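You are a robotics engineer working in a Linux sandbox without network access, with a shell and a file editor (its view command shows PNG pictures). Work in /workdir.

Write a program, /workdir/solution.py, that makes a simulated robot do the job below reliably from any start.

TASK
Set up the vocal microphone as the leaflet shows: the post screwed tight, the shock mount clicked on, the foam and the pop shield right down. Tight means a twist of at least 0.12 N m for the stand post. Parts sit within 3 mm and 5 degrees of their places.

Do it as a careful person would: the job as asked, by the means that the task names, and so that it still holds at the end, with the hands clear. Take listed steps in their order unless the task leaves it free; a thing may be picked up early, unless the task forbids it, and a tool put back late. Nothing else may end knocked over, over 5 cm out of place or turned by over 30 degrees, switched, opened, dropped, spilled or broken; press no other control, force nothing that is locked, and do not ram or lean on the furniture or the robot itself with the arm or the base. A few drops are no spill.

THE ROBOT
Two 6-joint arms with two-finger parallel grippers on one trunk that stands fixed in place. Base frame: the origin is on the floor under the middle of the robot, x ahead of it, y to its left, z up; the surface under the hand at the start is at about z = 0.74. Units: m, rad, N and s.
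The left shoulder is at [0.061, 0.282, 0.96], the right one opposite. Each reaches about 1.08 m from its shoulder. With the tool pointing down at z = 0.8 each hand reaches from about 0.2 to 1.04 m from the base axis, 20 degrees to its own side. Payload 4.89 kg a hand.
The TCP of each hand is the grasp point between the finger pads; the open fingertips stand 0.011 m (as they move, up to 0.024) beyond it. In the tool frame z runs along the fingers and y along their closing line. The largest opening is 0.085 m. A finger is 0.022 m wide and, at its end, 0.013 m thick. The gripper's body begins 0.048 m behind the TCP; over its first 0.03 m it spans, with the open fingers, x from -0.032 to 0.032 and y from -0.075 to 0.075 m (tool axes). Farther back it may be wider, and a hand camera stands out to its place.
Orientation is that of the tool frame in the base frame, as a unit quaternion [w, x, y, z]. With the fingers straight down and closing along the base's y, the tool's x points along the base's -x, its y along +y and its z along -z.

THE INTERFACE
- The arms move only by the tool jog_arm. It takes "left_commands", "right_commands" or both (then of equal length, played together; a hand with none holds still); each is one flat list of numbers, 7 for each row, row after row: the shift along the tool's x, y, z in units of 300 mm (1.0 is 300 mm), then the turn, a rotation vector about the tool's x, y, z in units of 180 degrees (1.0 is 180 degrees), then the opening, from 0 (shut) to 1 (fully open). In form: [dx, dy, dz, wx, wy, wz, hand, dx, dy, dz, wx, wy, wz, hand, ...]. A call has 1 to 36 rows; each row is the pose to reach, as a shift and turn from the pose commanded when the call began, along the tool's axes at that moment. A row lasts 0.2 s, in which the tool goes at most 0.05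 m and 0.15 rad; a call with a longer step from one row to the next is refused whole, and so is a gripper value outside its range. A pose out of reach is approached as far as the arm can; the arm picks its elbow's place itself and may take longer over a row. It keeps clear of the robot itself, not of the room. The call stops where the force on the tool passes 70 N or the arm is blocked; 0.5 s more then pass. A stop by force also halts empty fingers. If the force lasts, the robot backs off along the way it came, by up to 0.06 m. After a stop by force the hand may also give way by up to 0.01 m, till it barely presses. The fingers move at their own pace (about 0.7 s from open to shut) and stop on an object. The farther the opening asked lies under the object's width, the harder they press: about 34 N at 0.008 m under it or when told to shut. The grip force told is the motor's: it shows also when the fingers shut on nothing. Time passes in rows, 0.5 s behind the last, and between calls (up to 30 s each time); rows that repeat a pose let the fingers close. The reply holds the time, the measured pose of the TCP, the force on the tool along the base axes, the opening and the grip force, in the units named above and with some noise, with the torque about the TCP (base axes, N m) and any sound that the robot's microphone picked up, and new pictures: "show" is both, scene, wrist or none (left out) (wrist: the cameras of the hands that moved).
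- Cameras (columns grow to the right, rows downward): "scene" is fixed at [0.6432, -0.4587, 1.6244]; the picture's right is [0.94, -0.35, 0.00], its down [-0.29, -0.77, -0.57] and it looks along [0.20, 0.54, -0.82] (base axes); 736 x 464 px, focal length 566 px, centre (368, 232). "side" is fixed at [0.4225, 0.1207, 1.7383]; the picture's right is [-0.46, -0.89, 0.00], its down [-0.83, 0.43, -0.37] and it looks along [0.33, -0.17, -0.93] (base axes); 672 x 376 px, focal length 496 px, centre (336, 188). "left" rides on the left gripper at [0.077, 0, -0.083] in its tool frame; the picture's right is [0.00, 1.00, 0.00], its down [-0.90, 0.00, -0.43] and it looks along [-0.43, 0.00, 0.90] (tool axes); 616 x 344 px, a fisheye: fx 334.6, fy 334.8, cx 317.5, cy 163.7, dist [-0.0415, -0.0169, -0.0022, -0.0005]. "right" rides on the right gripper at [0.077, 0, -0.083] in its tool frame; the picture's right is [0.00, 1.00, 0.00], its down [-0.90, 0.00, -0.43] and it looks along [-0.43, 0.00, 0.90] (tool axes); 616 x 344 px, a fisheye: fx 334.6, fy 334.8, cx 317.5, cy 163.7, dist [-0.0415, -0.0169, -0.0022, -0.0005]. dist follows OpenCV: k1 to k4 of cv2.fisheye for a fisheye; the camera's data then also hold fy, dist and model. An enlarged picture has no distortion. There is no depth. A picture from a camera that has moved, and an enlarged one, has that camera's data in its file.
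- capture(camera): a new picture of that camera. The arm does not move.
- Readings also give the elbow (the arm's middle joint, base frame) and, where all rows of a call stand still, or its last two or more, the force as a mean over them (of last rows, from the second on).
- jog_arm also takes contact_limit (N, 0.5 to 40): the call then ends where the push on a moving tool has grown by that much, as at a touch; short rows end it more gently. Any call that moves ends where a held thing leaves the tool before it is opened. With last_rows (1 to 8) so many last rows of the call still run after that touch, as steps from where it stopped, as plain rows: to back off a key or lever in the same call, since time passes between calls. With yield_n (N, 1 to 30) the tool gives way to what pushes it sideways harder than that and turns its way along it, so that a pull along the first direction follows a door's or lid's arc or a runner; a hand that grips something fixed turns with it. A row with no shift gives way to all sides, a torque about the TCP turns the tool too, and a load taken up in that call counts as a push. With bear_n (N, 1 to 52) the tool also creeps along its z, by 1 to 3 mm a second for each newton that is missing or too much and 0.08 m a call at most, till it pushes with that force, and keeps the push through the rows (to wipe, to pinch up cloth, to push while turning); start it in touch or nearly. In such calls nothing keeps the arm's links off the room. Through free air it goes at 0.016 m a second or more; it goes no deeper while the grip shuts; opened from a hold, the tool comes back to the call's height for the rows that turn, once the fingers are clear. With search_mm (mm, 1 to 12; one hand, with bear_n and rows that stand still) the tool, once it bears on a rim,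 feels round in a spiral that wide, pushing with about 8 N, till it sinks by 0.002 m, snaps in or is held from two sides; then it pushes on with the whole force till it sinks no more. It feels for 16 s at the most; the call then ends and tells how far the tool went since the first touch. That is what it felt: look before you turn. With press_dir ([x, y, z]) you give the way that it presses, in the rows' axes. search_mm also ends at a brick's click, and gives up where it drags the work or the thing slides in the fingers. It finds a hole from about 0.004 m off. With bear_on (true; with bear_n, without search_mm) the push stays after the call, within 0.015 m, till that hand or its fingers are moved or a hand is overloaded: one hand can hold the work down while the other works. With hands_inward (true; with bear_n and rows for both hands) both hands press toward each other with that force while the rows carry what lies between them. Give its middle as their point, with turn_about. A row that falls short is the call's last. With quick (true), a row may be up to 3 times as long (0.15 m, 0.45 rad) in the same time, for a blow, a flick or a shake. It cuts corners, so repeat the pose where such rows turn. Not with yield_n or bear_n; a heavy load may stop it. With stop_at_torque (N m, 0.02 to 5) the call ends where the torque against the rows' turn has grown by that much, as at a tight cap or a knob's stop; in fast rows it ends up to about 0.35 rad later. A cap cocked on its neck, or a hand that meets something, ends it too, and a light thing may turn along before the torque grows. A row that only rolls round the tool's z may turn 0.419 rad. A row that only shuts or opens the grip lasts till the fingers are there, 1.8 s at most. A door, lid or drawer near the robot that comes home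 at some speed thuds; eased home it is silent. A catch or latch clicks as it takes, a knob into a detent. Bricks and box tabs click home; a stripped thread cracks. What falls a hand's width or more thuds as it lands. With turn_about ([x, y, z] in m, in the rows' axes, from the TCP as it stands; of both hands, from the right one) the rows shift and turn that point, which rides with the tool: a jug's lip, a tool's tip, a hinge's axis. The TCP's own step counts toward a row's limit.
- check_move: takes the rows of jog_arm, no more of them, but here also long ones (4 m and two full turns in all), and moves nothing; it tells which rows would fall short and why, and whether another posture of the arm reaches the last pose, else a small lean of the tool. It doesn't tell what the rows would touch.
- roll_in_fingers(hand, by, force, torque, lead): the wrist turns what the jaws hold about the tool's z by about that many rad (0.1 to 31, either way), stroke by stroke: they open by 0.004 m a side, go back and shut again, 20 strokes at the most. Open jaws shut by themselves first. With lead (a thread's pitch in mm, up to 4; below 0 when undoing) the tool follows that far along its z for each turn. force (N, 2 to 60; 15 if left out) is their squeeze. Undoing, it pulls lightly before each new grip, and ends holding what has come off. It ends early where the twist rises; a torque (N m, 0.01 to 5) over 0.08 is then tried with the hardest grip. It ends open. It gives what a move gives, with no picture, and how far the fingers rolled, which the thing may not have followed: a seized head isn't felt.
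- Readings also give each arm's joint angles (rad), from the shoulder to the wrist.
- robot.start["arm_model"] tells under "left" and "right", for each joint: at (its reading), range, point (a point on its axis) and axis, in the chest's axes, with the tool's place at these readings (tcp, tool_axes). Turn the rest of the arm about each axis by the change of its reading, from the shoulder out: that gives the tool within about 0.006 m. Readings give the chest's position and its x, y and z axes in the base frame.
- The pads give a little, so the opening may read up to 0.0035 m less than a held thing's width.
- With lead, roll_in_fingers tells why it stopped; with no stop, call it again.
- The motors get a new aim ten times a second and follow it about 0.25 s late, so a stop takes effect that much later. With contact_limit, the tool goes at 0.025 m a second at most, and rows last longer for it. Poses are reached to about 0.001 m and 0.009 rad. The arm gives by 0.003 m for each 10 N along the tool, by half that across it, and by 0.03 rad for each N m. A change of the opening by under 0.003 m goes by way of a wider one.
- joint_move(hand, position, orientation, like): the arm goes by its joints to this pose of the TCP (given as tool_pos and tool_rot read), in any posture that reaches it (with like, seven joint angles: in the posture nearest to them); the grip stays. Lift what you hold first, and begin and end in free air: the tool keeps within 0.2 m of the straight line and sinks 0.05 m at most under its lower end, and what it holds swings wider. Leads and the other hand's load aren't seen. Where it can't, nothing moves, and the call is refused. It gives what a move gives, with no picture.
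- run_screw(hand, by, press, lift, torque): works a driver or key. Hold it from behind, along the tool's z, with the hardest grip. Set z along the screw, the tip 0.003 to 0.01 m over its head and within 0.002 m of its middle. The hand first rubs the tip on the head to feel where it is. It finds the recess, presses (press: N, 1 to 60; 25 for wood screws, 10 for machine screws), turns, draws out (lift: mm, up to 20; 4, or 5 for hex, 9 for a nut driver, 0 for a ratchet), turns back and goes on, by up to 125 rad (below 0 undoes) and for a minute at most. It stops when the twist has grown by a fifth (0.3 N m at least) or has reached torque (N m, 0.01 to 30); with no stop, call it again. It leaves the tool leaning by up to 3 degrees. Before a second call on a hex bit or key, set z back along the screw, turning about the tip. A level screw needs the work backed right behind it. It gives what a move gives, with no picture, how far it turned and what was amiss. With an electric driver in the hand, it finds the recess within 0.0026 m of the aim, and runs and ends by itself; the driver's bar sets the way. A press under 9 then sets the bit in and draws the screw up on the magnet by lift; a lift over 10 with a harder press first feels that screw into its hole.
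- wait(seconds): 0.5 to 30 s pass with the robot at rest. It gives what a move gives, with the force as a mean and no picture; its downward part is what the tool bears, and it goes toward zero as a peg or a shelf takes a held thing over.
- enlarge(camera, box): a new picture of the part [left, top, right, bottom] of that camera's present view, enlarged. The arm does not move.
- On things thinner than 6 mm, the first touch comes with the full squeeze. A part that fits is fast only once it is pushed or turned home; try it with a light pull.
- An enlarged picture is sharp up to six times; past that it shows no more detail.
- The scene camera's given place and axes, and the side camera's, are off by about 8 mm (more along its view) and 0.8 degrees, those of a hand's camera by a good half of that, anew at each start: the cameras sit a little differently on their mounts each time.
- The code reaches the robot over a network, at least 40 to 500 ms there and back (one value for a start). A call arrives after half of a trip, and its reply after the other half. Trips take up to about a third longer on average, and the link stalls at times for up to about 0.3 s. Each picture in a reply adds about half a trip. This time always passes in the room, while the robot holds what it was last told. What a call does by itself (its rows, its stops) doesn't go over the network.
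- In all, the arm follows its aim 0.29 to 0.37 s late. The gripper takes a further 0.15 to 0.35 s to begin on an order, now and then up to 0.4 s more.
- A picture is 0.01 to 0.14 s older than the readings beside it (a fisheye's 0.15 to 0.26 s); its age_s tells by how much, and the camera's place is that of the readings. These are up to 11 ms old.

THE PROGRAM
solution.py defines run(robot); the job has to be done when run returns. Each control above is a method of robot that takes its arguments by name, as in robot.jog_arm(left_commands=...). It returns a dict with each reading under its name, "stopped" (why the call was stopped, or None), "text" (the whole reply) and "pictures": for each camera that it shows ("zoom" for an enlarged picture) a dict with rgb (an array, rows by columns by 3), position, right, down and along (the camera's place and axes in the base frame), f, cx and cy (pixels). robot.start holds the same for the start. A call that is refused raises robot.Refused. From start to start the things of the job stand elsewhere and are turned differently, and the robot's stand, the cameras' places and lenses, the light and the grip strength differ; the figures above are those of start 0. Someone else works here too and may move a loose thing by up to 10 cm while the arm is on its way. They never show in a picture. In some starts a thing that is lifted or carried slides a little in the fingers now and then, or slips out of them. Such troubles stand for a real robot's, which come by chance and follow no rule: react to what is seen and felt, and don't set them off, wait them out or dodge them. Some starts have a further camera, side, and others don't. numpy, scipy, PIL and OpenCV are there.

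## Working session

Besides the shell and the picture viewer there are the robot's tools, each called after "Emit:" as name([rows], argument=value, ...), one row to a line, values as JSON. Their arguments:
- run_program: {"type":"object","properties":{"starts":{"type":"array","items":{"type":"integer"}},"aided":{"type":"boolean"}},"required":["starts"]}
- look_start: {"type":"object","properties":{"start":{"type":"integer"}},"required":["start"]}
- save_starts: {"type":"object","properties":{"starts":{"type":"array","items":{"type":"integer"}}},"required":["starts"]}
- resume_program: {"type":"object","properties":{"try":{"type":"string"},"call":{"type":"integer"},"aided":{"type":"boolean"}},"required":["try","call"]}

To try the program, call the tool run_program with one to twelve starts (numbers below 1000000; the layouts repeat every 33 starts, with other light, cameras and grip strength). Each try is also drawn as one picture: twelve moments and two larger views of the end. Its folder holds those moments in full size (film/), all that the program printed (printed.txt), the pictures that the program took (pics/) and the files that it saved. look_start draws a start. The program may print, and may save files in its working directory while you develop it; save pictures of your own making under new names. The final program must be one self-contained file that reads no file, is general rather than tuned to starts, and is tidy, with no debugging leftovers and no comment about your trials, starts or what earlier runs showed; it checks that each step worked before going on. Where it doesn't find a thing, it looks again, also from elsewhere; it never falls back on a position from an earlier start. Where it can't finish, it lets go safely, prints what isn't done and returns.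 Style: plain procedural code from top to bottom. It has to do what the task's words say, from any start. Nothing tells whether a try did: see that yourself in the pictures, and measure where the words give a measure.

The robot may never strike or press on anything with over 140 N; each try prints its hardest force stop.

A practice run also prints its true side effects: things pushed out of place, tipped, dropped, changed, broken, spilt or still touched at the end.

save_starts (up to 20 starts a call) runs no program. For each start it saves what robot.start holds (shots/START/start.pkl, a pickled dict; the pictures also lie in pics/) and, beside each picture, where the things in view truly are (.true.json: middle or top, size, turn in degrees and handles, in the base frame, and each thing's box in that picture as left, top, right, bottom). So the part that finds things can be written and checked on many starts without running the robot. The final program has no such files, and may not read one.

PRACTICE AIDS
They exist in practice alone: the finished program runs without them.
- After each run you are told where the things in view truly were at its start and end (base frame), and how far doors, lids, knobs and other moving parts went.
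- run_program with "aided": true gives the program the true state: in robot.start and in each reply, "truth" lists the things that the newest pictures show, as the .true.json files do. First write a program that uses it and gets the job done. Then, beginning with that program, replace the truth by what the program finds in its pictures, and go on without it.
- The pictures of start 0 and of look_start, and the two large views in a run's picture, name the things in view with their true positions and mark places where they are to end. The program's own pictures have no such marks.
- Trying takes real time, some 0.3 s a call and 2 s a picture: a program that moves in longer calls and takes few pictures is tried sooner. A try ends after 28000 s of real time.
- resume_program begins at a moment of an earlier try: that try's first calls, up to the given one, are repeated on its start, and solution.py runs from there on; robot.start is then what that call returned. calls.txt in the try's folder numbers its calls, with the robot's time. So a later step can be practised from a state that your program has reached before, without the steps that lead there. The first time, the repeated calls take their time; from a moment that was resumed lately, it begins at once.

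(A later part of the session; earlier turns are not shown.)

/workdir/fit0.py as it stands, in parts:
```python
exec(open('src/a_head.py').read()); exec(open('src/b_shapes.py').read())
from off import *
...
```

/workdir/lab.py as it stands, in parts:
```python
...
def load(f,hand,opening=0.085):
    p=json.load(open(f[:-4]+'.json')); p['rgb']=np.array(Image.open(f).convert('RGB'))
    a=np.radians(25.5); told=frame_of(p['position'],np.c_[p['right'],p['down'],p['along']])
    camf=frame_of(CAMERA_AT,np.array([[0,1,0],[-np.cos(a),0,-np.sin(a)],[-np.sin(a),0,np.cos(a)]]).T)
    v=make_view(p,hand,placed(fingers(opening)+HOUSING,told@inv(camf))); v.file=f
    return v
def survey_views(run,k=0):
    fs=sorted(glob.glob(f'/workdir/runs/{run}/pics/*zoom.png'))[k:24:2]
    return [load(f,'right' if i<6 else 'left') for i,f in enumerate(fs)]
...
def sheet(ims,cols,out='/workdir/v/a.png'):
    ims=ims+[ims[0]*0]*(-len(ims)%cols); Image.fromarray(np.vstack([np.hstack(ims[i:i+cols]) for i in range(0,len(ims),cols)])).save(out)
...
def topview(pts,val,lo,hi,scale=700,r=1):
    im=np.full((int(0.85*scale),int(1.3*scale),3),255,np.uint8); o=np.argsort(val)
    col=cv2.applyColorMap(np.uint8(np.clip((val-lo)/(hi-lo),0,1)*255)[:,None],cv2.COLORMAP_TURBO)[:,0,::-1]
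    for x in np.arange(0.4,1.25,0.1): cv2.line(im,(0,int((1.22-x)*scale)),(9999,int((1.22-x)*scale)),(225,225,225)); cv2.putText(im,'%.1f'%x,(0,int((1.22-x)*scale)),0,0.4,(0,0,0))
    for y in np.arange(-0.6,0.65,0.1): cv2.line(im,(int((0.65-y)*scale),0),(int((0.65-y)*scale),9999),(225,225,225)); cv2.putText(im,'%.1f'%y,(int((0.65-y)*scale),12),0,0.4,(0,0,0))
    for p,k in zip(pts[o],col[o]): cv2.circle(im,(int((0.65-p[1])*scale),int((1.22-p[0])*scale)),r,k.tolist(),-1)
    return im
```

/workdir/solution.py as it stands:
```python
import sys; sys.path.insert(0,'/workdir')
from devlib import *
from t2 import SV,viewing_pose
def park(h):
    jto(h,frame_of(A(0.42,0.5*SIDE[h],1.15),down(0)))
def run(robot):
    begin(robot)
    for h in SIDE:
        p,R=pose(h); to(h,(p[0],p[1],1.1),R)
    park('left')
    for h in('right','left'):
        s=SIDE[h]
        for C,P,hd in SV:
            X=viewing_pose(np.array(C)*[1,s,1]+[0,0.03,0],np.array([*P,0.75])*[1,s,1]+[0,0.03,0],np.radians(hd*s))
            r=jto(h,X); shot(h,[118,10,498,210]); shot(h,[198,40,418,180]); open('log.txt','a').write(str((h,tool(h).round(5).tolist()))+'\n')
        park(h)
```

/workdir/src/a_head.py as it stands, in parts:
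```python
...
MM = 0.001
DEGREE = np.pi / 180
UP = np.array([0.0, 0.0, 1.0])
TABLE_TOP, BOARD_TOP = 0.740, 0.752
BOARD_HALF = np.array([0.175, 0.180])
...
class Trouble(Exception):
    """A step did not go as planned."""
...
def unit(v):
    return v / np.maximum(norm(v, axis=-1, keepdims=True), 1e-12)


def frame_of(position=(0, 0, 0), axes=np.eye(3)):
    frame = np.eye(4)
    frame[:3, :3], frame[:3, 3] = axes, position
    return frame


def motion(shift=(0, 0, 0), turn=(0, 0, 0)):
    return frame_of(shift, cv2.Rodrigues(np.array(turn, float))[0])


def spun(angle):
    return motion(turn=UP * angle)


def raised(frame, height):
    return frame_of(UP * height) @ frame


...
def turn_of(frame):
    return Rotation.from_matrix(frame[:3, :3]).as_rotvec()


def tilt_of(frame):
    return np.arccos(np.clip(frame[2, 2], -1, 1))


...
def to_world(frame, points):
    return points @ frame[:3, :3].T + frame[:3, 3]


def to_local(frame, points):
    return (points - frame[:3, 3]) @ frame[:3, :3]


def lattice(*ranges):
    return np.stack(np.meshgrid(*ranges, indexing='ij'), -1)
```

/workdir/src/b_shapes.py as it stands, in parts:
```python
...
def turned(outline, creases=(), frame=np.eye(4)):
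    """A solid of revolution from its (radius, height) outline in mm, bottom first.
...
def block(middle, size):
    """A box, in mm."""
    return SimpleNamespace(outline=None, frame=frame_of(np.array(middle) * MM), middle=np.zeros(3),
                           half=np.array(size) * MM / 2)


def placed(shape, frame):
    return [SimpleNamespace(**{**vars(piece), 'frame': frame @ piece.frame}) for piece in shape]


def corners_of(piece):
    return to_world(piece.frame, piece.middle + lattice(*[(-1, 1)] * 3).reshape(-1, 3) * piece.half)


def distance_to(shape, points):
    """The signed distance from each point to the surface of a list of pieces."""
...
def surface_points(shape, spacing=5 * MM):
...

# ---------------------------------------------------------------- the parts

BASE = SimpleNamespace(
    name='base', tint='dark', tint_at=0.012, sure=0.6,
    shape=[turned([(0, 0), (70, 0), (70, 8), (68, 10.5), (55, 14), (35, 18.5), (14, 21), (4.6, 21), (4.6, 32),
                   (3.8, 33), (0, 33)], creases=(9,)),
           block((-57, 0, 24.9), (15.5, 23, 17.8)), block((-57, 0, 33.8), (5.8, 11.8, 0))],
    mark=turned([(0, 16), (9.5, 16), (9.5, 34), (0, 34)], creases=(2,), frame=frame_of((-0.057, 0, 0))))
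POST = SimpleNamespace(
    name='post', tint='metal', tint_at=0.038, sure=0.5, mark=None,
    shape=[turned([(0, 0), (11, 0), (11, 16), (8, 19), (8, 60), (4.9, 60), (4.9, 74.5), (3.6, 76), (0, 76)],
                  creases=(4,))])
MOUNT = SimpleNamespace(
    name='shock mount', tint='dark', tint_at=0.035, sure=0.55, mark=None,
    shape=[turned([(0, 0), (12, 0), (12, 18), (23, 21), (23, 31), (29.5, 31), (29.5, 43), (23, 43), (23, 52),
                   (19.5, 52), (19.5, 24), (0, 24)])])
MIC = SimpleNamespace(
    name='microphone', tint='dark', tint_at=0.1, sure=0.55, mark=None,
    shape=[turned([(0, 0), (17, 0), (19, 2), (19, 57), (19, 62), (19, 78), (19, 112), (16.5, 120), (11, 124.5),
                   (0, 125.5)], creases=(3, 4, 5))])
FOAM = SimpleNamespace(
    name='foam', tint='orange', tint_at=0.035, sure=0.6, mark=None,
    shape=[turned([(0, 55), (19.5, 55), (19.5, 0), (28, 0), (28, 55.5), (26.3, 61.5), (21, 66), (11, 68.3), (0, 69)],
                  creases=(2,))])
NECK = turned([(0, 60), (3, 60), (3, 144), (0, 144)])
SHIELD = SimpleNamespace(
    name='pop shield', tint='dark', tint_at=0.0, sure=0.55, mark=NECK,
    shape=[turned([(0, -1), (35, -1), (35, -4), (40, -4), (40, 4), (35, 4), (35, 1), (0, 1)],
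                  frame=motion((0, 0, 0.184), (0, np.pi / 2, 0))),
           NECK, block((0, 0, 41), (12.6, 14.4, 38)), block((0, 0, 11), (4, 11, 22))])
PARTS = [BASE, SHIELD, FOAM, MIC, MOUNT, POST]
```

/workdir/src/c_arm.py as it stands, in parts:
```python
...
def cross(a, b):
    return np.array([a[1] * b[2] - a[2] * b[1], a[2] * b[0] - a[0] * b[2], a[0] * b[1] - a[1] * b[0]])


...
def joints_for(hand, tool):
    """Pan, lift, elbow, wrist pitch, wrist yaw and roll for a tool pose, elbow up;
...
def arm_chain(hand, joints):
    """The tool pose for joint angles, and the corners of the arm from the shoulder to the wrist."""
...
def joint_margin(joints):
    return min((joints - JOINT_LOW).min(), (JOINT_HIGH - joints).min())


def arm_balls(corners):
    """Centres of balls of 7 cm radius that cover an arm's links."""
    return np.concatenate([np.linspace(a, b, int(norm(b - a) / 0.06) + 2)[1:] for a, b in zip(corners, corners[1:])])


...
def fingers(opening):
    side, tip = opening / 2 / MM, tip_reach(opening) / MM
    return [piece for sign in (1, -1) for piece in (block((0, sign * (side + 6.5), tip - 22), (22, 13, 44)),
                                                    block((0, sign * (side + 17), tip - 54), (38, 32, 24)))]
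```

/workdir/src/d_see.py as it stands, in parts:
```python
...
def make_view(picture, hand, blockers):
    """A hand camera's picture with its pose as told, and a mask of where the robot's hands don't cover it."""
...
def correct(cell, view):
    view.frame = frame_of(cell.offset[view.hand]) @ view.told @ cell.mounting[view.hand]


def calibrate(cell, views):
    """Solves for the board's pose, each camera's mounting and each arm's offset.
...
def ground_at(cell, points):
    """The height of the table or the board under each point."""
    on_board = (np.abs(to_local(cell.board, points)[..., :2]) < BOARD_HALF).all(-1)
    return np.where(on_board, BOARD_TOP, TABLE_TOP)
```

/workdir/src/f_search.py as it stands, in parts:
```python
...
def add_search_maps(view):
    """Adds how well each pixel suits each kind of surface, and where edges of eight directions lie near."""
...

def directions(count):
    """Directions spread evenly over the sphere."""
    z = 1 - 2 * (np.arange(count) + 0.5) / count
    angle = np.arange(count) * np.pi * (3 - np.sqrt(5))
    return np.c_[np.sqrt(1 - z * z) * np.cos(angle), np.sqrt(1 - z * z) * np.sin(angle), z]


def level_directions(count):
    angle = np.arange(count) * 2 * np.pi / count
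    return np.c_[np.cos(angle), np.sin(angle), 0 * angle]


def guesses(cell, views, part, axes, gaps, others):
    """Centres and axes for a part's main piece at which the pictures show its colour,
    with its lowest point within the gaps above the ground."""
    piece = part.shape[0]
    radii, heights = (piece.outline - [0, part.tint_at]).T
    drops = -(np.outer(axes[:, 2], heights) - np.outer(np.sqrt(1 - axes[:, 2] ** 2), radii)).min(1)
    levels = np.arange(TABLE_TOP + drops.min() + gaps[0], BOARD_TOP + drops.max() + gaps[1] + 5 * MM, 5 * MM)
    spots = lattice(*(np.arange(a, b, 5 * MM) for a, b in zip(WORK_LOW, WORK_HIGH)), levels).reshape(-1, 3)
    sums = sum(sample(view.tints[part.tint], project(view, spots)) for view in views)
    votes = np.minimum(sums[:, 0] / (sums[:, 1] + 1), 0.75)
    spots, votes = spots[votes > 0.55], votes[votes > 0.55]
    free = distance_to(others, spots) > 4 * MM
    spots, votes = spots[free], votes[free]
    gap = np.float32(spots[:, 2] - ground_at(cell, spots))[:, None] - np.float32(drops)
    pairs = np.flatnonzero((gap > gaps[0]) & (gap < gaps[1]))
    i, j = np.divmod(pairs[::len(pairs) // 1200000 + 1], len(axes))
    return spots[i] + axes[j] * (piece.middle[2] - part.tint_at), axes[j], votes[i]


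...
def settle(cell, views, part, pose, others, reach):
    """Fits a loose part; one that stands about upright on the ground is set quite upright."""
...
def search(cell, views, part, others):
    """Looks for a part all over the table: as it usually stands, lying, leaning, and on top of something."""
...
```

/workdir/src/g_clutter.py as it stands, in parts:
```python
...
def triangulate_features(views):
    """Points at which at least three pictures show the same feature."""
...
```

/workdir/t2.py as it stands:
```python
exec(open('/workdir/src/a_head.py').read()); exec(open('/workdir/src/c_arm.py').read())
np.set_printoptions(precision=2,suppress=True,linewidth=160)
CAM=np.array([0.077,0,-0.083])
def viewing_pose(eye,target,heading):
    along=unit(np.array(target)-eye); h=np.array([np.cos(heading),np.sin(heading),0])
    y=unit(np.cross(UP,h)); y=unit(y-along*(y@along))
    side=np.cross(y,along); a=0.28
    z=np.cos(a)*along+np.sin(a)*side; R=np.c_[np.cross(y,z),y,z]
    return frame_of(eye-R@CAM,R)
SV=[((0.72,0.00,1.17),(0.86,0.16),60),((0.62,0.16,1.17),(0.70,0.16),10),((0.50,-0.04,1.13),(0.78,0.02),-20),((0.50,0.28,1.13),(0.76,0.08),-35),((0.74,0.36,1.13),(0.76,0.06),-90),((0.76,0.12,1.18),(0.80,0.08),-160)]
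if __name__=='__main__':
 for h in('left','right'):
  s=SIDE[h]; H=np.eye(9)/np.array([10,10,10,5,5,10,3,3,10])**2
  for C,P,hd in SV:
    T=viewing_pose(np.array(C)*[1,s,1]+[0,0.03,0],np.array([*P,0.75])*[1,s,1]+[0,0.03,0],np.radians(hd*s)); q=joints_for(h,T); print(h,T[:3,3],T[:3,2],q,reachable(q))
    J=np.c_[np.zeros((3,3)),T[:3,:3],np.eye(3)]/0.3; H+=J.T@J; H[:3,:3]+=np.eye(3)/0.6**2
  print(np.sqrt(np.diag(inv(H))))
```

View /workdir/v/a.png

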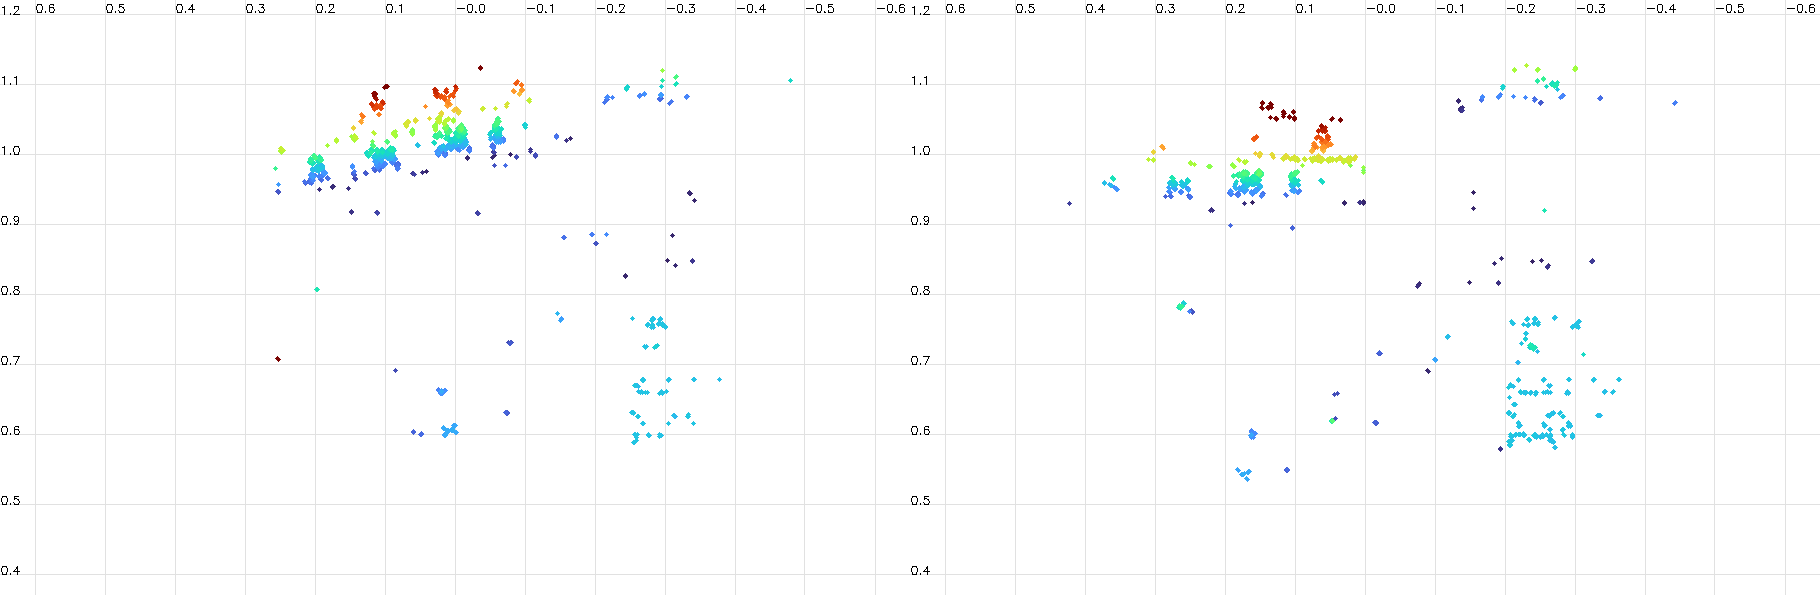

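```bash
cd /workdir; cat > t3.py <<'E'
from lab import *
def sweep(views):
    step=2*MM
    plane=np.float32(lattice(np.arange(0.46,1.16,step),np.arange(-0.52,0.56,step),[0])[:,:,0])
    best=np.zeros(plane.shape[:2],np.float32); height=best.copy()
    ims=[]
    for v in views:
        g=v.tone.mean(2); d=cv2.GaussianBlur(g,(0,0),1.2)-cv2.GaussianBlur(g,(0,0),3.5)
        ims.append(np.dstack([d*v.mask,v.mask]).astype(np.float32))
    for z in np.arange(TABLE_TOP,1.03,3*MM):
        tot=0;sq=0;cnt=0
        for v,im in zip(views,ims):
            K=np.array([[v.focal,0,v.centre[0]],[0,v.focal,v.centre[1]],[0,0,1]])
            H=K@inv(v.frame)[:3]@np.array([[0,step,0.46],[step,0,-0.52],[0,0,z],[0,0,1]])
            w,m=cv2.split(cv2.warpPerspective(im,H,plane.shape[1::-1],flags=cv2.INTER_LINEAR|cv2.WARP_INVERSE_MAP))
            w=w/np.sqrt(cv2.blur(w*w,(7,7))+0.015**2)
            tot=tot+w; sq=sq+w*w; cnt=cnt+m
        sc=cv2.blur(tot*tot-sq,(7,7))/(cnt*(cnt-1)+6)
        b=sc>best; best[b]=sc[b]; height[b]=z
    return np.dstack([plane[...,:2],height]),best
ims=[]
for s in(33,35):
  V=survey_views(f'020_start{s}'); c=pickle.load(open(f'cell{s}.pkl','rb')); [correct(c,v) for v in V]
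  t=time.time(); P,b=sweep(V); print(time.time()-t)
  P=P[b>0.36]
  P=P[P[:,2]>ground_at(c,P)+0.005]
  ims.append(topview(P,P[:,2],0.74,0.95,700,1))
sheet(ims,2)
E
python t3.py
```

```text
8.676052570343018
9.462164640426636
```

View /workdir/v/a.png

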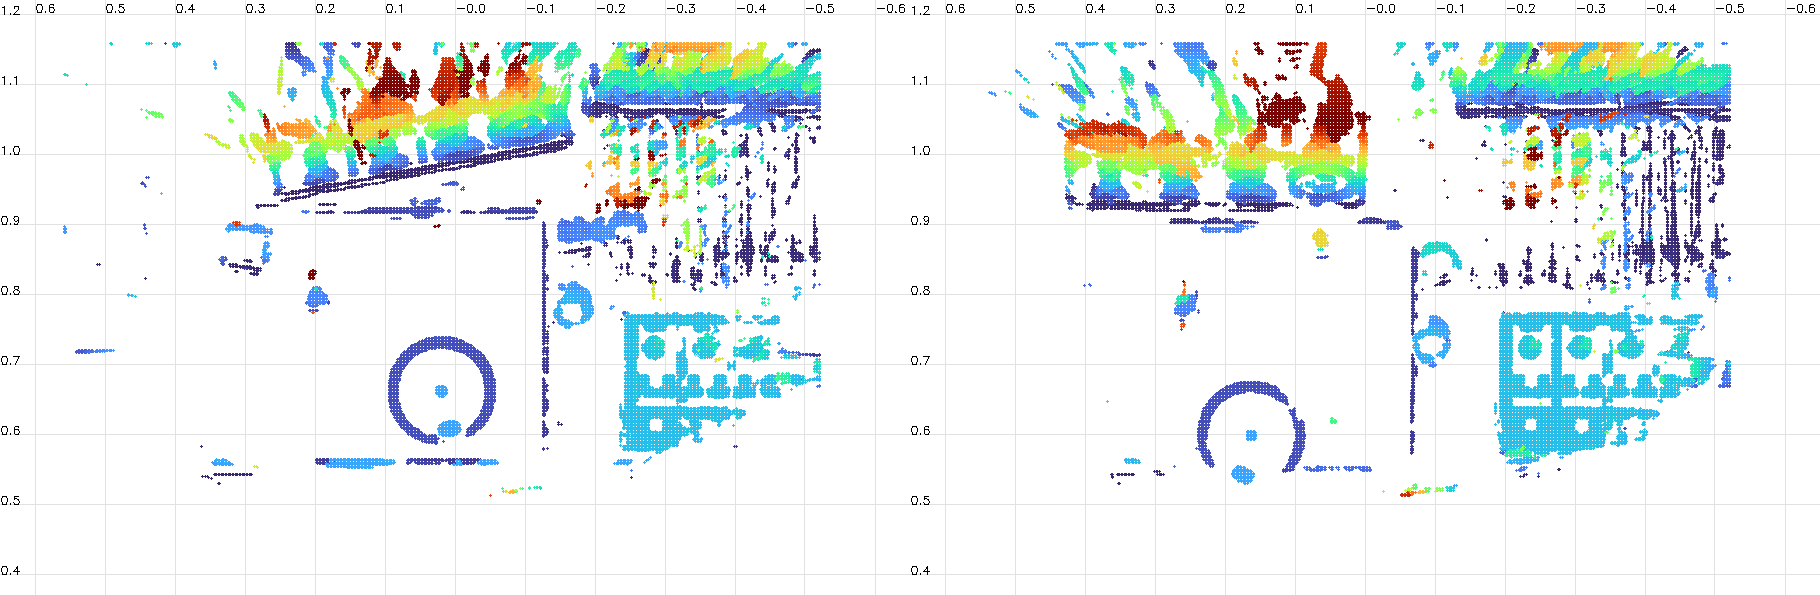

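```bash
cd /workdir; cut -c1-230 runs/006_start1/printed.txt | sed -e 's/z \[[^]]*\]//' -e 's/T \[[^]]*\]//' | grep -v '^{' | tail -42; echo; sed -e 's/z \[[^]]*\]//' -e 's/T \[[^]]*\]//' runs/014_start1/printed.txt | cut -c1-260 | tail -12
```

```text
dict_keys(['stopped', 'text', 'time_s', 'left_tool_pos', 'left_tool_rot', 'left_wrist_force', 'left_ft_torque', 'left_opening', 'left_grip_force', 'left_joint angles', 'left_elbow', 'right_tool_pos', 'right_tool_rot', 'right_wrist
a t 153.7 p [ 0.7451 -0.055   0.9313]  F [0.3, 0.2, 0.4]  o 0.0851 0.2 stop None []
at t 155.3 p [ 0.7439 -0.0568  0.7914]  F [0.4, -1.0, 0.6]  o 0.0851 0.0 stop None []
grip t 157.4 p [ 0.7439 -0.0569  0.7913]  F [0.0, 0.0, -0.5]  o 0.0576 26.6 stop None []
over t 162.2 p [0.6399 0.1467 0.9053]  F [-0.4, -0.5, 0.1]  o 0.0576 26.8 stop None []
down t 164.2 p [0.6401 0.1474 0.8866]  F [-0.7, -0.8, 1.2]  o 0.0576 26.8 stop stopped in row 7 (right hand): the force on the tool changed by as much as was asked; the  []
still t 165.5 p [0.6401 0.1475 0.8867]  F [-1.3, -0.4, 0.4]  o 0.0576 26.7 stop None []
bear5 t 167.7 p [0.6399 0.1471 0.8858]  F [-1.5, -1.7, 4.6]  o 0.0576 26.8 stop None []
bear10 t 169.4 p [0.6398 0.1473 0.8746]  F [-1.1, -2.0, 1.0]  o 0.0576 27.2 stop None []
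bear15 t 171.1 p [0.6393 0.147  0.8723]  F [-6.8, -6.1, 15.0]  o 0.0576 27.2 stop None ['heard: snap']
bear20 t 172.8 p [0.6394 0.1472 0.8722]  F [-5.5, -6.6, 19.0]  o 0.0576 26.8 stop None []
bear30 t 174.6 p [0.6409 0.1473 0.8607]  F [-2.4, -4.6, 17.1]  o 0.0573 26.1 stop None []
    shock mount [0.64, 0.147, 0.859] -154.0 0 [0.833, 0.885]
    shock mount [0.64, 0.147, 0.859] -154.0 0 [0.833, 0.885]
at t 182.1 p [ 0.8474 -0.0131  0.8563]  F [-0.2, -0.3, 0.2]  o 0.068 0.0 stop None []
grip t 184.4 p [ 0.8473 -0.0133  0.8557]  F [0.0, 0.1, 0.3]  o 0.0378 26.4 stop None []
over t 189.5 p [0.6404 0.147  1.0002]  F [0.2, 0.5, -1.9]  o 0.0378 26.9 stop None []
down t 192.6 p [0.6396 0.1468 0.9611]  F [-0.5, 0.3, -1.9]  o 0.0378 26.4 stop stopped in row 12 (right hand): the force on the tool changed by as much as was asked; the []
still t 193.9 p [0.6396 0.1468 0.9613]  F [-0.7, 0.1, -1.7]  o 0.0378 26.8 stop None []
bear5 t 195.8 p [0.6397 0.1469 0.961 ]  F [-0.9, 0.0, 2.9]  o 0.0378 26.3 stop None []
bear10 t 197.5 p [0.6395 0.1471 0.961 ]  F [-1.0, -1.7, 7.5]  o 0.0378 26.4 stop None []
bear15 t 199.2 p [0.6398 0.1473 0.9609]  F [-0.1, -1.4, 11.5]  o 0.0378 26.4 stop None []
bear20 t 200.9 p [0.6402 0.1478 0.9609]  F [0.1, -0.9, 17.3]  o 0.0378 26.6 stop None []
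    vocal microphone [0.641, 0.148, 0.92] -92.0 0 [0.857, 0.982]
    vocal microphone [0.641, 0.147, 0.92] -92.0 0 [0.857, 0.982]
at t 209.8 p [0.8006 0.0996 0.8043]  F [-0.2, 0.0, -0.2]  o 0.0848 0.1 stop None []
grip t 212.1 p [0.8009 0.0995 0.8044]  F [-0.6, -0.8, 0.6]  o 0.0555 26.5 stop None []
over t 216.8 p [0.6391 0.1471 1.0558]  F [-0.1, -0.1, 0.4]  o 0.0555 26.8 stop None []
down t 221.7 p [0.6397 0.1467 0.9797]  F [0.2, -0.1, 0.0]  o 0.0555 26.3 stop stopped in row 21 (right hand): the force on the tool changed by as much as was asked; the []
still t 223.1 p [0.6398 0.1467 0.9797]  F [-0.3, 0.8, 0.2]  o 0.0555 26.6 stop None []
bear3 t 225.0 p [0.6397 0.1468 0.9796]  F [-0.8, -0.3, 2.9]  o 0.0555 26.8 stop None []
bear6 t 226.7 p [0.6396 0.1468 0.9795]  F [-0.3, 0.7, 5.5]  o 0.0555 27.1 stop None []
bear10 t 228.4 p [0.6397 0.1469 0.9794]  F [0.3, -1.2, 9.4]  o 0.0555 26.7 stop None []
bear15 t 230.1 p [0.6399 0.1471 0.9793]  F [-0.3, 0.1, 14.5]  o 0.0555 26.2 stop None []
bear20 t 231.8 p [0.64   0.1471 0.9779]  F [-1.3, 0.1, 17.9]  o 0.0554 26.3 stop None []
    foam windscreen [0.641, 0.148, 0.961] 133.0 0 [0.927, 0.996]
    foam windscreen [0.641, 0.147, 0.962] 133.0 0 [0.927, 0.996]
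    pop shield [0.8, 0.203, 0.864] -90.0 2 [0.752, 0.976]
    round stand base [0.64, 0.147, 0.769] -65.0 0 [0.752, 0.786]

touch t 270.1 p [0.6157 0.1977 0.9888]  F [-0.4, 0.4, 0.5]  o 0.0082 26.7 stop stopped in row 13 (left hand): the force on the tool changed by as much as was asked; the  []
{'name': 'pop shield', 'centre': [0.616, 0.198, 0.88], 'size': [0.013, 0.08, 0.224], 'yaw': -65.0, 'tilt': 0, 'foot_top_z': [0.768, 0.992]}
bear t 272.4 p [0.6159 0.1981 0.9886]  F [0.5, 1.3, 3.6]  o 0.0082 26.4 stop None []
{'name': 'pop shield', 'centre': [0.616, 0.198, 0.88], 'size': [0.013, 0.08, 0.224], 'yaw': -65.0, 'tilt': 0, 'foot_top_z': [0.768, 0.992]}
bear t 274.6 p [0.6156 0.198  0.9885]  F [-0.8, 1.0, 11.4]  o 0.0082 27.2 stop None []
{'name': 'pop shield', 'centre': [0.616, 0.198, 0.88], 'size': [0.013, 0.08, 0.224], 'yaw': -65.0, 'tilt': 0, 'foot_top_z': [0.768, 0.992]}
bear t 276.8 p [0.6161 0.198  0.9885]  F [-0.8, 0.5, 15.4]  o 0.0082 27.0 stop None []
{'name': 'pop shield', 'centre': [0.616, 0.198, 0.88], 'size': [0.013, 0.08, 0.224], 'yaw': -65.0, 'tilt': 0, 'foot_top_z': [0.768, 0.992]}
open t 279.1 p [0.6158 0.1982 0.9886]  F [-0.9, -0.1, -0.2]  o 0.0219 0.0 stop None []
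up t 280.3 p [0.6155 0.1984 1.0327]  F [0.5, -0.3, 0.0]  o 0.0219 0.1 stop None []
{'name': 'pop shield', 'centre': [0.618, 0.193, 0.88], 'size': [0.013, 0.08, 0.224], 'yaw': -65.0, 'tilt': 3, 'foot_top_z': [0.768, 0.992]}
```

```bash
cd /workdir; cat runs/018_start1/solution.py | head -60; sed -e 's/z \[[^]]*\]//' runs/018_start1/printed.txt | cut -c1-240 | head -14
```

```text
import sys; sys.path.insert(0,'/workdir')
from devlib import *
def tr():
    zoom('right',(0.64,0.147,0.8),0.1); print('   post',T('post')['yaw'],T('post')['foot_top_z'],'base',T('stand base')['yaw'],T('stand base')['centre'])
def jog(h,rows,tag=None,**k):
    r=note(S['robot'].jog_arm(**{h+'_commands':[float(v) for row in rows for v in row]},**k))
    if tag: print(tag,r['time_s'],r[h+'_tool_pos'],pose(h)[1][:2,2].round(3),'q',r[h+'_joint angles'][-1],'F',r[h+'_wrist_force'],'T',r[h+'_ft_torque'],r[h+'_opening'],str(r['stopped'])[:70])
    return r
def run(robot):
    begin(robot); h='right'
    for sg,n in((-1,8),(1,13)):
      for j in range(n):
        L=[jog(h,[[0,0,0,0,0,sg*0.02/np.pi,0]]) [h+'_ft_torque'][2] for i in range(5)]; zoom('right',(0.64,0.147,0.8),0.1); print(sg,np.mean(L).round(3),np.round(np.degrees(S['r'][h+'_joint angles'][-1])),T('post')['yaw'],T('stand base')['yaw'])
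-1 -0.18 41.0 -153.0 -65.0
-1 -0.134 36.0 -147.0 -65.0
-1 -0.086 30.0 -141.0 -65.0
-1 -0.04 24.0 -136.0 -65.0
-1 -0.036 19.0 -129.0 -65.0
-1 -0.014 13.0 -123.0 -65.0
-1 -0.018 7.0 -117.0 -65.0
-1 -0.026 1.0 -111.0 -65.0
1 0.004 6.0 -116.0 -65.0
1 0.01 12.0 -122.0 -65.0
1 0.016 18.0 -128.0 -65.0
1 0.004 24.0 -133.0 -65.0
1 0.02 30.0 -139.0 -65.0
1 0.042 35.0 -145.0 -65.0
```

```bash
cd /workdir; python - <<'E'
s=open('src/b_shapes.py').read()
s=s.replace('''def corners_of(piece):
    return to_world(piece.frame, piece.middle + lattice(*[(-1, 1)] * 3).reshape(-1, 3) * piece.half)
''','''def corners_of(piece):
    if piece.outline is None:
        return to_world(piece.frame, lattice(*[(-1, 1)] * 3).reshape(-1, 3) * piece.half)
    return to_world(piece.frame, np.concatenate([r * level_directions(16) + z * UP for r, z in piece.outline]))
''')
i=s.index('# ---------------------------------------------------------------- the parts')
s=s[:i]+'''# ---------------------------------------------------------------- the parts
#
# tint, tint_at: the kind of surface a part shows, and at what height. mark: a piece that tells its spin.
# sure: the share of its edges that the pictures must confirm. on, seat: what it goes on, and where.
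# depth: how far it slides to get there. push: the force for that. top: where fingertips press it home.

def grip(height, width, pitches, stand_offs, spins=None, cost=0):
    """A way to hold a part: across its axis at a height, the tool pitched from straight down the axis."""
    spins = np.arange(0, 360, 15) if spins is None else np.array(spins)
    return SimpleNamespace(height=height * MM, width=width * MM, pitches=np.array(pitches) * DEGREE,
                           stand_offs=np.array(stand_offs) * MM, spins=spins * DEGREE, cost=cost)


BASE = SimpleNamespace(
    name='base', tint='dark', tint_at=0.012, sure=0.6, on=None,
    shape=[turned([(0, 0), (70, 0), (70, 8), (68, 10.5), (55, 14), (35, 18.5), (14, 21), (4.6, 21), (4.6, 32),
                   (3.8, 33), (0, 33)], creases=(9,)),
           block((-57, 0, 24.9), (15.5, 23, 17.8)), block((-57, 0, 33.8), (5.8, 11.8, 0))],
    mark=turned([(0, 16), (9.5, 16), (9.5, 34), (0, 34)], creases=(2,), frame=frame_of((-0.057, 0, 0))))
POST = SimpleNamespace(
    name='post', tint='metal', tint_at=0.038, sure=0.5, mark=None,
    shape=[turned([(0, 0), (11, 0), (11, 16), (8, 19), (8, 60), (4.9, 60), (4.9, 74.5), (3.6, 76), (0, 76)],
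                  creases=(4,))],
    on=BASE, seat=frame_of((0, 0, 0.021)), depth=0.012, push=3, top=None,
    grips=[grip(46, 16, [0], [0]), grip(42, 16, [30, 45, 60, 75, 90, 105], [0, 8, 16], cost=1)])
MOUNT = SimpleNamespace(
    name='shock mount', tint='dark', tint_at=0.035, sure=0.55, mark=None,
    shape=[turned([(0, 0), (12, 0), (12, 18), (23, 21), (23, 31), (29.5, 31), (29.5, 43), (23, 43), (23, 52),
                   (19.5, 52), (19.5, 24), (0, 24)])],
    on=POST, seat=frame_of((0, 0, 0.06)), depth=0.016, push=18, top=(0.052, 0.03),
    grips=[grip(37, 59, range(0, 121, 15), [2, 9])])
MIC = SimpleNamespace(
    name='microphone', tint='dark', tint_at=0.1, sure=0.55, mark=None,
    shape=[turned([(0, 0), (17, 0), (19, 2), (19, 57), (19, 62), (19, 78), (19, 112), (16.5, 120), (11, 124.5),
                   (0, 125.5)], creases=(3, 4, 5))],
    on=MOUNT, seat=frame_of((0, 0, 0.024)), depth=0.028, push=6, top=(0.1255, 0.0),
    grips=[grip(95, 38, [0, 15, 30], [0]), grip(66, 38, range(45, 121, 15), [0, 8, 13])])
FOAM = SimpleNamespace(
    name='foam', tint='orange', tint_at=0.035, sure=0.6, mark=None,
    shape=[turned([(0, 55), (19.5, 55), (19.5, 0), (28, 0), (28, 55.5), (26.3, 61.5), (21, 66), (11, 68.3), (0, 69)],
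                  creases=(2,))],
    on=MIC, seat=frame_of((0, 0, 0.07)), depth=0.055, push=6, top=(0.069, 0.0),
    grips=[grip(38, 56, range(0, 121, 15), [2, 9])])
NECK = turned([(0, 60), (3, 60), (3, 144), (0, 144)])
SHIELD = SimpleNamespace(
    name='pop shield', tint='dark', tint_at=0.0, sure=0.55, mark=NECK,
    shape=[turned([(0, -1), (35, -1), (35, -4), (40, -4), (40, 4), (35, 4), (35, 1), (0, 1)],
                  frame=motion((0, 0, 0.184), (0, np.pi / 2, 0))),
           NECK, block((0, 0, 41), (12.6, 14.4, 38)), block((0, 0, 11), (4, 11, 22))],
    on=BASE, seat=frame_of((-0.057, 0, 0.016)), depth=0.018, push=5, top=(0.224, 0.0),
    grips=[grip(184, 8, range(0, 91, 15), [35], spins=(90, 270)),
           grip(50, 14, [60, 75, 90], [8, 19], spins=(0, 90, 180, 270), cost=2)])
PARTS = [BASE, SHIELD, FOAM, MIC, MOUNT, POST]
STEPS = [POST, MOUNT, MIC, FOAM, SHIELD]
'''
open('src/b_shapes.py','w').write(s)

f=open('src/f_search.py').read()
blk=f[f.index('def directions('):f.index('def guesses(')]
f=f.replace(blk,'')
open('src/f_search.py','w').write(f)
a=open('src/a_head.py').read()
a+='\n\n'+blk.rstrip()+'\n'
open('src/a_head.py','w').write(a)
E
cat >> src/g_clutter.py <<'E'


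def thinned(points, spacing):
    return points[np.unique(np.round(points / spacing), axis=0, return_index=True)[1]]


def find_clutter(cell, views):
    """Points that fill the things which are no parts of the job, and the board's edge."""
    points = thinned(triangulate_features(views), 8 * MM)
    height = points[:, 2] - ground_at(cell, points)
    keep = (height > 5 * MM) & (height < 0.3) & (distance_to(standing_shapes(cell), points) > 0.012)
    points, low = points[keep], height[keep] < 0.015
    bodies = points[~low][(cdist(points[~low], points[~low]) < 0.06).sum(1) >= 4]
    i, j = np.nonzero(cdist(bodies, bodies) < 0.1)
    skin = thinned(np.linspace(bodies[i], bodies[j], 7).reshape(-1, 3), 0.01)
    # What stands taller than the synthesiser is a sheet whose top the pictures may have missed.
    tops = np.where(skin[:, 2] > TABLE_TOP + 0.14, TABLE_TOP + 0.27, skin[:, 2])
    columns = np.linspace(skin * [1, 1, 0] + UP * TABLE_TOP, skin * [1, 1, 0] + np.outer(tops, UP), 20)
    corners = to_world(cell.board, np.c_[BOARD_HALF * [[1, 1], [1, -1], [-1, -1], [-1, 1]], np.zeros(4)])
    return np.concatenate([points[low], thinned(np.r_[skin, columns.reshape(-1, 3)], 0.015),
                           np.linspace(corners, np.roll(corners, 1, 0), 60).reshape(-1, 3)])
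E
cat > src/h_move.py <<'E'

# ---------------------------------------------------------------- what stands where

def holder_of(cell, part):
    return next((hand for hand in SIDE if cell.held[hand] and cell.held[hand].part is part), None)


def standing_shapes(cell, leave_out=()):
    """The pieces of the parts that are in no hand, and the pop shield's holder."""
    return cell.fixtures + [piece for part in PARTS if part.name in cell.poses and part.name not in leave_out
                            for piece in placed(part.shape, cell.poses[part.name])]


def tool_of(cell, hand):
    w, x, y, z = cell.reading[f'{hand}_tool_rot']
    return frame_of(cell.offset[hand] + cell.reading[f'{hand}_tool_pos'], Rotation.from_quat([x, y, z, w]).as_matrix())


def bare_hand(opening):
    return fingers(opening) + HOUSING + CAMERA_BOX


def hand_shape(cell, hand):
    """The gripper and what it holds, in the tool frame."""
    held = cell.held[hand]
    return bare_hand(cell.reading[f'{hand}_opening']) + (placed(held.part.shape, held.pose) if held else [])


def surroundings(cell, hand=None, leave_out=()):
    """What an arm has to keep off; the other arm counts only where the hand is named."""
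    points, balls = [cell.clutter, surface_points(standing_shapes(cell, leave_out))], np.zeros((1, 3))
    if hand:
        tool = tool_of(cell, OTHER[hand])
        points.append(surface_points(placed(hand_shape(cell, OTHER[hand]), tool), 0.012))
        balls = arm_balls(arm_chain(OTHER[hand], joints_for(OTHER[hand], tool))[1])
    return SimpleNamespace(tree=cKDTree(np.concatenate(points)), balls=balls)


def clearance(cell, around, hand, tool, shape):
    """How far the arm, with this shape at its end, stays from the things around and from the ground."""
    joints = joints_for(hand, tool)
    if joint_margin(joints) < 0:
        return np.array([-1.0, -1.0])
    balls, pieces = arm_balls(arm_chain(hand, joints)[1]), placed(shape, tool)
    gaps = [around.tree.query(balls, distance_upper_bound=0.2)[0].min() - 0.07, cdist(balls, around.balls).min() - 0.14,
            distance_to(pieces, around.balls).min() - 0.07, 0.05]
    for piece in pieces:
        near = around.tree.query_ball_point(to_world(piece.frame, piece.middle), norm(piece.half) + 0.05)
        if near:
            gaps.append(distance_to([piece], around.tree.data[near]).min())
    corners = np.concatenate([corners_of(piece) for piece in pieces])
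    return np.array([min(gaps), min((corners[:, 2] - ground_at(cell, corners)).min(), balls[:, 2].min() - 0.81)])


# ---------------------------------------------------------------- moving

def jog(cell, hand, tools, **options):
    """Plays tool poses as rows, and makes sure that the hand still holds what it held."""
    back = inv(tool_of(cell, hand))
    rows = [np.r_[(back @ tool)[:3, 3] / 0.3, turn_of(back @ tool) / np.pi, cell.opening[hand] / FULL_OPENING]
            for tool in tools]
    reply = cell.robot.jog_arm(**{f'{hand}_commands': np.concatenate(rows).tolist()}, **options)
    cell.reading.update(reply)
    for side, held in cell.held.items():
        if held and cell.reading[f'{side}_opening'] < held.width / 2:
            cell.held[side] = None
            raise Trouble(f'the {held.part.name} has slipped out of the fingers')
    return reply


def follow(cell, hand, tools, **options):
    for first in range(0, len(tools), 32):
        reply = jog(cell, hand, tools[first:first + 32], **options)
        if reply['stopped']:
            break
    return reply


def slide(cell, hand, goal, step=0.03, **options):
    """Moves the tool along a straight line."""
    start = tool_of(cell, hand)
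    shift, turn = to_local(start, goal[:3, 3]), turn_of(inv(start) @ goal)
    count = int(max(norm(shift) / step, norm(turn) / 0.1)) + 1
    return follow(cell, hand, [start @ motion(shift * k / count, turn * k / count) for k in range(1, count + 1)],
                  **options)


def slide_exactly(cell, hand, goal, point=(0, 0, 0), **options):
    """Slides to a pose, and corrects until a point of the tool frame is right within a third of a millimetre."""
    for _ in range(4):
        reply = slide(cell, hand, goal, **options)
        error = inv(goal) @ tool_of(cell, hand)
        miss = norm(to_world(error, np.array(point)) - point)
        if reply['stopped']:
            raise Trouble(f'the {hand} hand has touched something: {reply["stopped"]}')
        if miss < 0.35 * MM and norm(turn_of(error)) < 0.005:
            break
        options = {}
    if miss > 3 * MM:
        raise Trouble(f'the {hand} hand falls short of its goal')


def set_opening(cell, hand, opening):
    cell.opening[hand] = min(opening, FULL_OPENING)
    jog(cell, hand, [tool_of(cell, hand)] * 2)


def joint_path(hand, stops):
    """Tool poses, a row apart, on the way through some sets of joint angles."""
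    tools = []
    for start, end in zip(stops, stops[1:]):
        probes = [arm_chain(hand, joints)[0] for joints in np.linspace(start, end, 9)]
        pace = max(max(norm((b - a)[:3, 3]) / 0.04, norm(turn_of(inv(a) @ b)) / 0.125) for a, b in zip(probes, probes[1:]))
        tools += [arm_chain(hand, joints)[0] for joints in np.linspace(start, end, int(8 * pace) + 2)[1:]]
    return tools


def plan_path(cell, hand, goal):
    """A free way to the goal: straight, over the top, or by a random detour. None if there is none."""
    around, shape, start = surroundings(cell, hand), hand_shape(cell, hand), tool_of(cell, hand)
    ends = [joints_for(hand, tool) for tool in (start, goal)]
    room = [clearance(cell, around, hand, tool, shape).min() for tool in (start, goal)]

    def roomy(tool):
        # Less room is accepted only close to an end that has less itself.
        away = [norm((tool - end)[:3, 3]) + 0.1 * norm(turn_of(inv(end) @ tool)) for end in (start, goal)]
        return clearance(cell, around, hand, tool, shape).min() > min(0.03, *(np.array(room) + np.array(away) / 8 - 3 * MM))

    detours = [[]] + [[joints_for(hand, raised(start, a)), joints_for(hand, raised(goal, b))]
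                      for a, b in sorted(product((0, 0.06, 0.13, 0.22), repeat=2), key=sum)[1:]]
    for size in np.linspace(0.1, 0.5, 120):
        detours.append([end + (cell.rng.normal(size=6) * [0.7, 0.7, 1, 1, 1, 1.5] - [0, 0.7, 0, 0, 0, 0]) * size
                        for end in ends])
    for detour in detours:
        if all(joint_margin(joints) > 0 and roomy(arm_chain(hand, joints)[0]) for joints in detour):
            tools = joint_path(hand, [ends[0], *detour, ends[1]])
            if all(map(roomy, tools[2::4] + tools[::4] + tools[1::2])):
                return tools
    return None


def travel(cell, hand, goal, path=None):
    path = path or plan_path(cell, hand, goal)
    if path is None:
        raise Trouble(f'the {hand} arm has no free way')
    reply = follow(cell, hand, path)
    if reply['stopped'] or norm((tool_of(cell, hand) - goal)[:3, 3]) > 0.015:
        raise Trouble(f'the {hand} arm did not arrive: {reply["stopped"]}')


def park(cell, hand):
    goal = motion((0.42, 0.5 * SIDE[hand], 1.15), (0, np.pi, 0))
    if norm((tool_of(cell, hand) - goal)[:3, 3]) > 0.02:
        travel(cell, hand, goal)
E
cat > src/i_look.py <<'E'

# ---------------------------------------------------------------- looking

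# For the left hand: where the camera is, what it looks at, and its heading in degrees.
SURVEY = [((0.72, 0.00, 1.17), (0.86, 0.16), 60), ((0.62, 0.16, 1.17), (0.70, 0.16), 10),
          ((0.50, -0.04, 1.14), (0.78, 0.02), -20), ((0.50, 0.28, 1.14), (0.76, 0.08), -35),
          ((0.74, 0.36, 1.14), (0.76, 0.06), -90), ((0.76, 0.12, 1.18), (0.80, 0.08), -160)]


def viewing_pose(eye, target, side):
    """The tool pose whose camera, on the given side of the hand, sees the target clear of the fingers."""
    along = unit(target - eye)
    y = unit(cross(along, side))
    z = np.cos(0.28) * along + np.sin(0.28) * cross(y, along)
    return frame_of(eye, np.array([cross(y, z), y, z]).T) @ frame_of(-CAMERA_AT)


def look(cell, hand, target, radius):
    """An enlarged picture, from where the hand is, of the space around a point."""
    lens, tool = cell.lens[hand], tool_of(cell, hand)
    local = to_local(tool @ lens.frame, target)
    middle = lens.centre + lens.focal * np.arccos(unit(local)[2]) * unit(local[:2])
    half = np.clip(lens.focal * np.arctan(radius / norm(local)), 35, lens.size[1] / 2 - 2)
    middle = np.clip(middle, half + 1, lens.size - half - 1)
    reply = cell.robot.enlarge(camera=hand, box=np.r_[middle - half, middle + half].astype(int).tolist())
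    blockers = [placed(fingers(cell.reading[f'{side}_opening']) + HOUSING + CAMERA_BOX * (side != hand),
                       tool_of(cell, side)) for side in SIDE]
    view = make_view(reply['pictures']['zoom'], hand, sum(blockers, []))
    correct(cell, view)
    return view


def survey(cell, shift):
    """Pictures of the table from many sides, by each hand that is empty; the shift moves what they aim at."""
    views = []
    for hand in ('right', 'left'):
        if cell.held[hand]:
            continue
        park(cell, OTHER[hand])
        set_opening(cell, hand, FULL_OPENING)
        mirror = np.array([1, SIDE[hand], 1])
        for eye, target, heading in SURVEY:
            eye = (eye + np.array([0, shift[1], 0.02 * any(shift)])) * mirror + [0, 0.03, 0]
            target = np.r_[np.add(target, shift), BOARD_TOP] * mirror + [0, 0.03, 0]
            goal = viewing_pose(eye, target, -spun(heading * DEGREE)[:3, 0] * mirror)
            path = plan_path(cell, hand, goal) if joint_margin(joints_for(hand, goal)) > 0.02 else None
            if path:
                travel(cell, hand, goal, path)
                views.append(look(cell, hand, target, 0.68 * norm(target - eye)))
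        park(cell, hand)
    return views


def seat_of(cell, part):
    return cell.poses[part.on.name] @ part.seat


def move_stack(cell, pose):
    """Gives the base a new pose, and with it all that sits on it."""
    change = pose @ inv(cell.poses[BASE.name])
    for part in [BASE] + cell.fitted:
        cell.poses[part.name] = change @ cell.poses[part.name]


def fit_on_seat(cell, views, part):
    """The best fit of a part on or somewhat above its seat."""
    seat, others = seat_of(cell, part), standing_shapes(cell, [part.name])
    spread, best = [1.5 * MM, 1.5 * MM, 5 * MM, 0.04, 0.04, 0.04], (None, 0.0, 0)
    for height in np.arange(0, part.depth, 6 * MM):
        start = seat @ frame_of(UP * height)
        found = fit(views, part.shape, start, others, start, spread, 8 * MM if part is SHIELD else 4 * MM)
        best = max(best, found, key=lambda entry: entry[1])
        if best[1] > part.sure + 0.15:
            break
    return best


def find_parts(cell, views, current):
    """Finds the base and the loose parts anew. The current part may have come to sit on its place."""
    for view in views:
        add_search_maps(view)
    fitted = [part.name for part in cell.fitted]
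    loose = [part for part in PARTS if part.name not in fitted and not holder_of(cell, part)]
    for number, part in enumerate(loose):
        others = standing_shapes(cell, [later.name for later in loose[number:]] + fitted * (part is BASE))
        pose, share, count = None, 0, 0
        if part is current and part.on.name in cell.poses:
            pose, share, count = fit_on_seat(cell, views, part)
        if share < part.sure and part.name in cell.poses:
            pose, share, count = settle(cell, views, part, cell.poses[part.name], others, 4 * MM)
        if share < part.sure:
            pose, share, count = search(cell, views, part, others)
        print('DEBUG found', part.name, None if pose is None else (pose[:3, 3].round(4), round(tilt_of(pose) / DEGREE)), round(share, 2), count)
        if share < 0.85 * part.sure or count < 100:
            cell.missing.add(part.name)
            continue
        cell.missing.discard(part.name)
        if part is BASE and cell.fitted:
            move_stack(cell, pose)
        cell.poses[part.name] = pose


def look_around(cell, current):
    """Surveys the table, again from elsewhere if need be, until the base and the current part are found."""
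    views = []
    for shift in ((0, 0), (0.06, 0.14), (-0.1, 0.07)):
        views = views[-12:] + survey(cell, shift)
        if not cell.calibrated:
            cell.calibrated = min(calibrate(cell, views).values()) > 150
            if not cell.calibrated:
                continue
        find_parts(cell, views, current)
        if not len(cell.clutter):
            if SHIELD.name in cell.poses and tilt_of(cell.poses[SHIELD.name]) < 8 * DEGREE:
                cell.fixtures = placed([block((0, 0, 10.5), (26, 32, 21))], cell.poses[SHIELD.name])
            cell.clutter = find_clutter(cell, views)
        if not cell.missing & {BASE.name, current.name}:
            return
    raise Trouble(f'could not find the {" or the ".join(sorted(cell.missing)) or "board"}')


def watch(cell, hand, target, across):
    """Brings a hand's camera to a clear side view of a point, if it can along the given direction."""
    around, options = surroundings(cell, hand), []
    now = joints_for(hand, tool_of(cell, hand))
    set_opening(cell, hand, FULL_OPENING)
    for way, rise, distance, side in product(level_directions(24), (0.25, 0.5, 0.75), (0.23, 0.3, 0.38), (UP, -UP)):
        eye = target + distance * (np.cos(rise) * way + np.sin(rise) * UP)
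        tool = viewing_pose(eye, target, side)
        joints = joints_for(hand, tool)
        if joint_margin(joints) > 0.1:
            cost = 2 * rise + 4 * distance - 1.5 * abs(way @ across) + 0.08 * norm(joints - now) + 0.1 * cell.rng.random()
            options.append((cost, eye, tool))
    for _, eye, tool in sorted(options, key=lambda option: option[0]):
        sight = np.linspace(target, eye, 30)
        sight = sight[norm((sight - target)[:, :2], axis=1) > 0.042]
        if around.tree.query(sight)[0].min() > 0.011 and clearance(cell, around, hand, tool, hand_shape(cell, hand)).min() > 0.035:
            path = plan_path(cell, hand, tool)
            if path:
                return travel(cell, hand, tool, path)
    raise Trouble(f'the {hand} hand finds no place to watch from')
E
python - <<'E'
import sys; sys.path.insert(0,'/workdir')
from lab import *
for h in SIDE:
  for sh in ((0, 0), (0.06, 0.14), (-0.1, 0.07)):
    m=np.array([1,SIDE[h],1]); o=[]
    for eye,target,heading in SURVEY:
        eye = (eye + np.array([0, sh[1], 0.02 * any(sh)])) * m + [0, 0.03, 0]
        target = np.r_[np.add(target, sh), BOARD_TOP] * m + [0, 0.03, 0]
        g=viewing_pose(eye,target,-spun(heading*DEGREE)[:3,0]*m)
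        low=np.concatenate([corners_of(p) for p in placed(bare_hand(0.085),g)])[:,2].min()
        o.append((round(low,3),round(joint_margin(joints_for(h,g)),2)))
    print(h,sh,np.array(o).tolist())
E
```

```text
left (0, 0) [[1.084, 0.59], [1.066, 0.88], [1.05, 0.7], [1.079, 0.6], [1.074, 0.75], [1.057, 0.38]]
left (0.06, 0.14) [[1.102, 0.88], [1.095, 1.01], [1.075, 0.71], [1.103, 0.58], [1.084, 0.74], [1.07, 0.18]]
left (-0.1, 0.07) [[1.095, 0.45], [1.072, 0.76], [1.058, 0.83], [1.077, 0.73], [1.084, 0.66], [1.094, 0.26]]
right (0, 0) [[1.084, 0.43], [1.066, 0.8], [1.05, 0.7], [1.079, 0.63], [1.074, 0.74], [1.057, 0.46]]
right (0.06, 0.14) [[1.102, 0.8], [1.095, 0.98], [1.075, 0.69], [1.103, 0.58], [1.084, 0.74], [1.07, 0.28]]
right (-0.1, 0.07) [[1.095, 0.3], [1.072, 0.7], [1.058, 0.84], [1.077, 0.74], [1.084, 0.67], [1.094, 0.35]]
```

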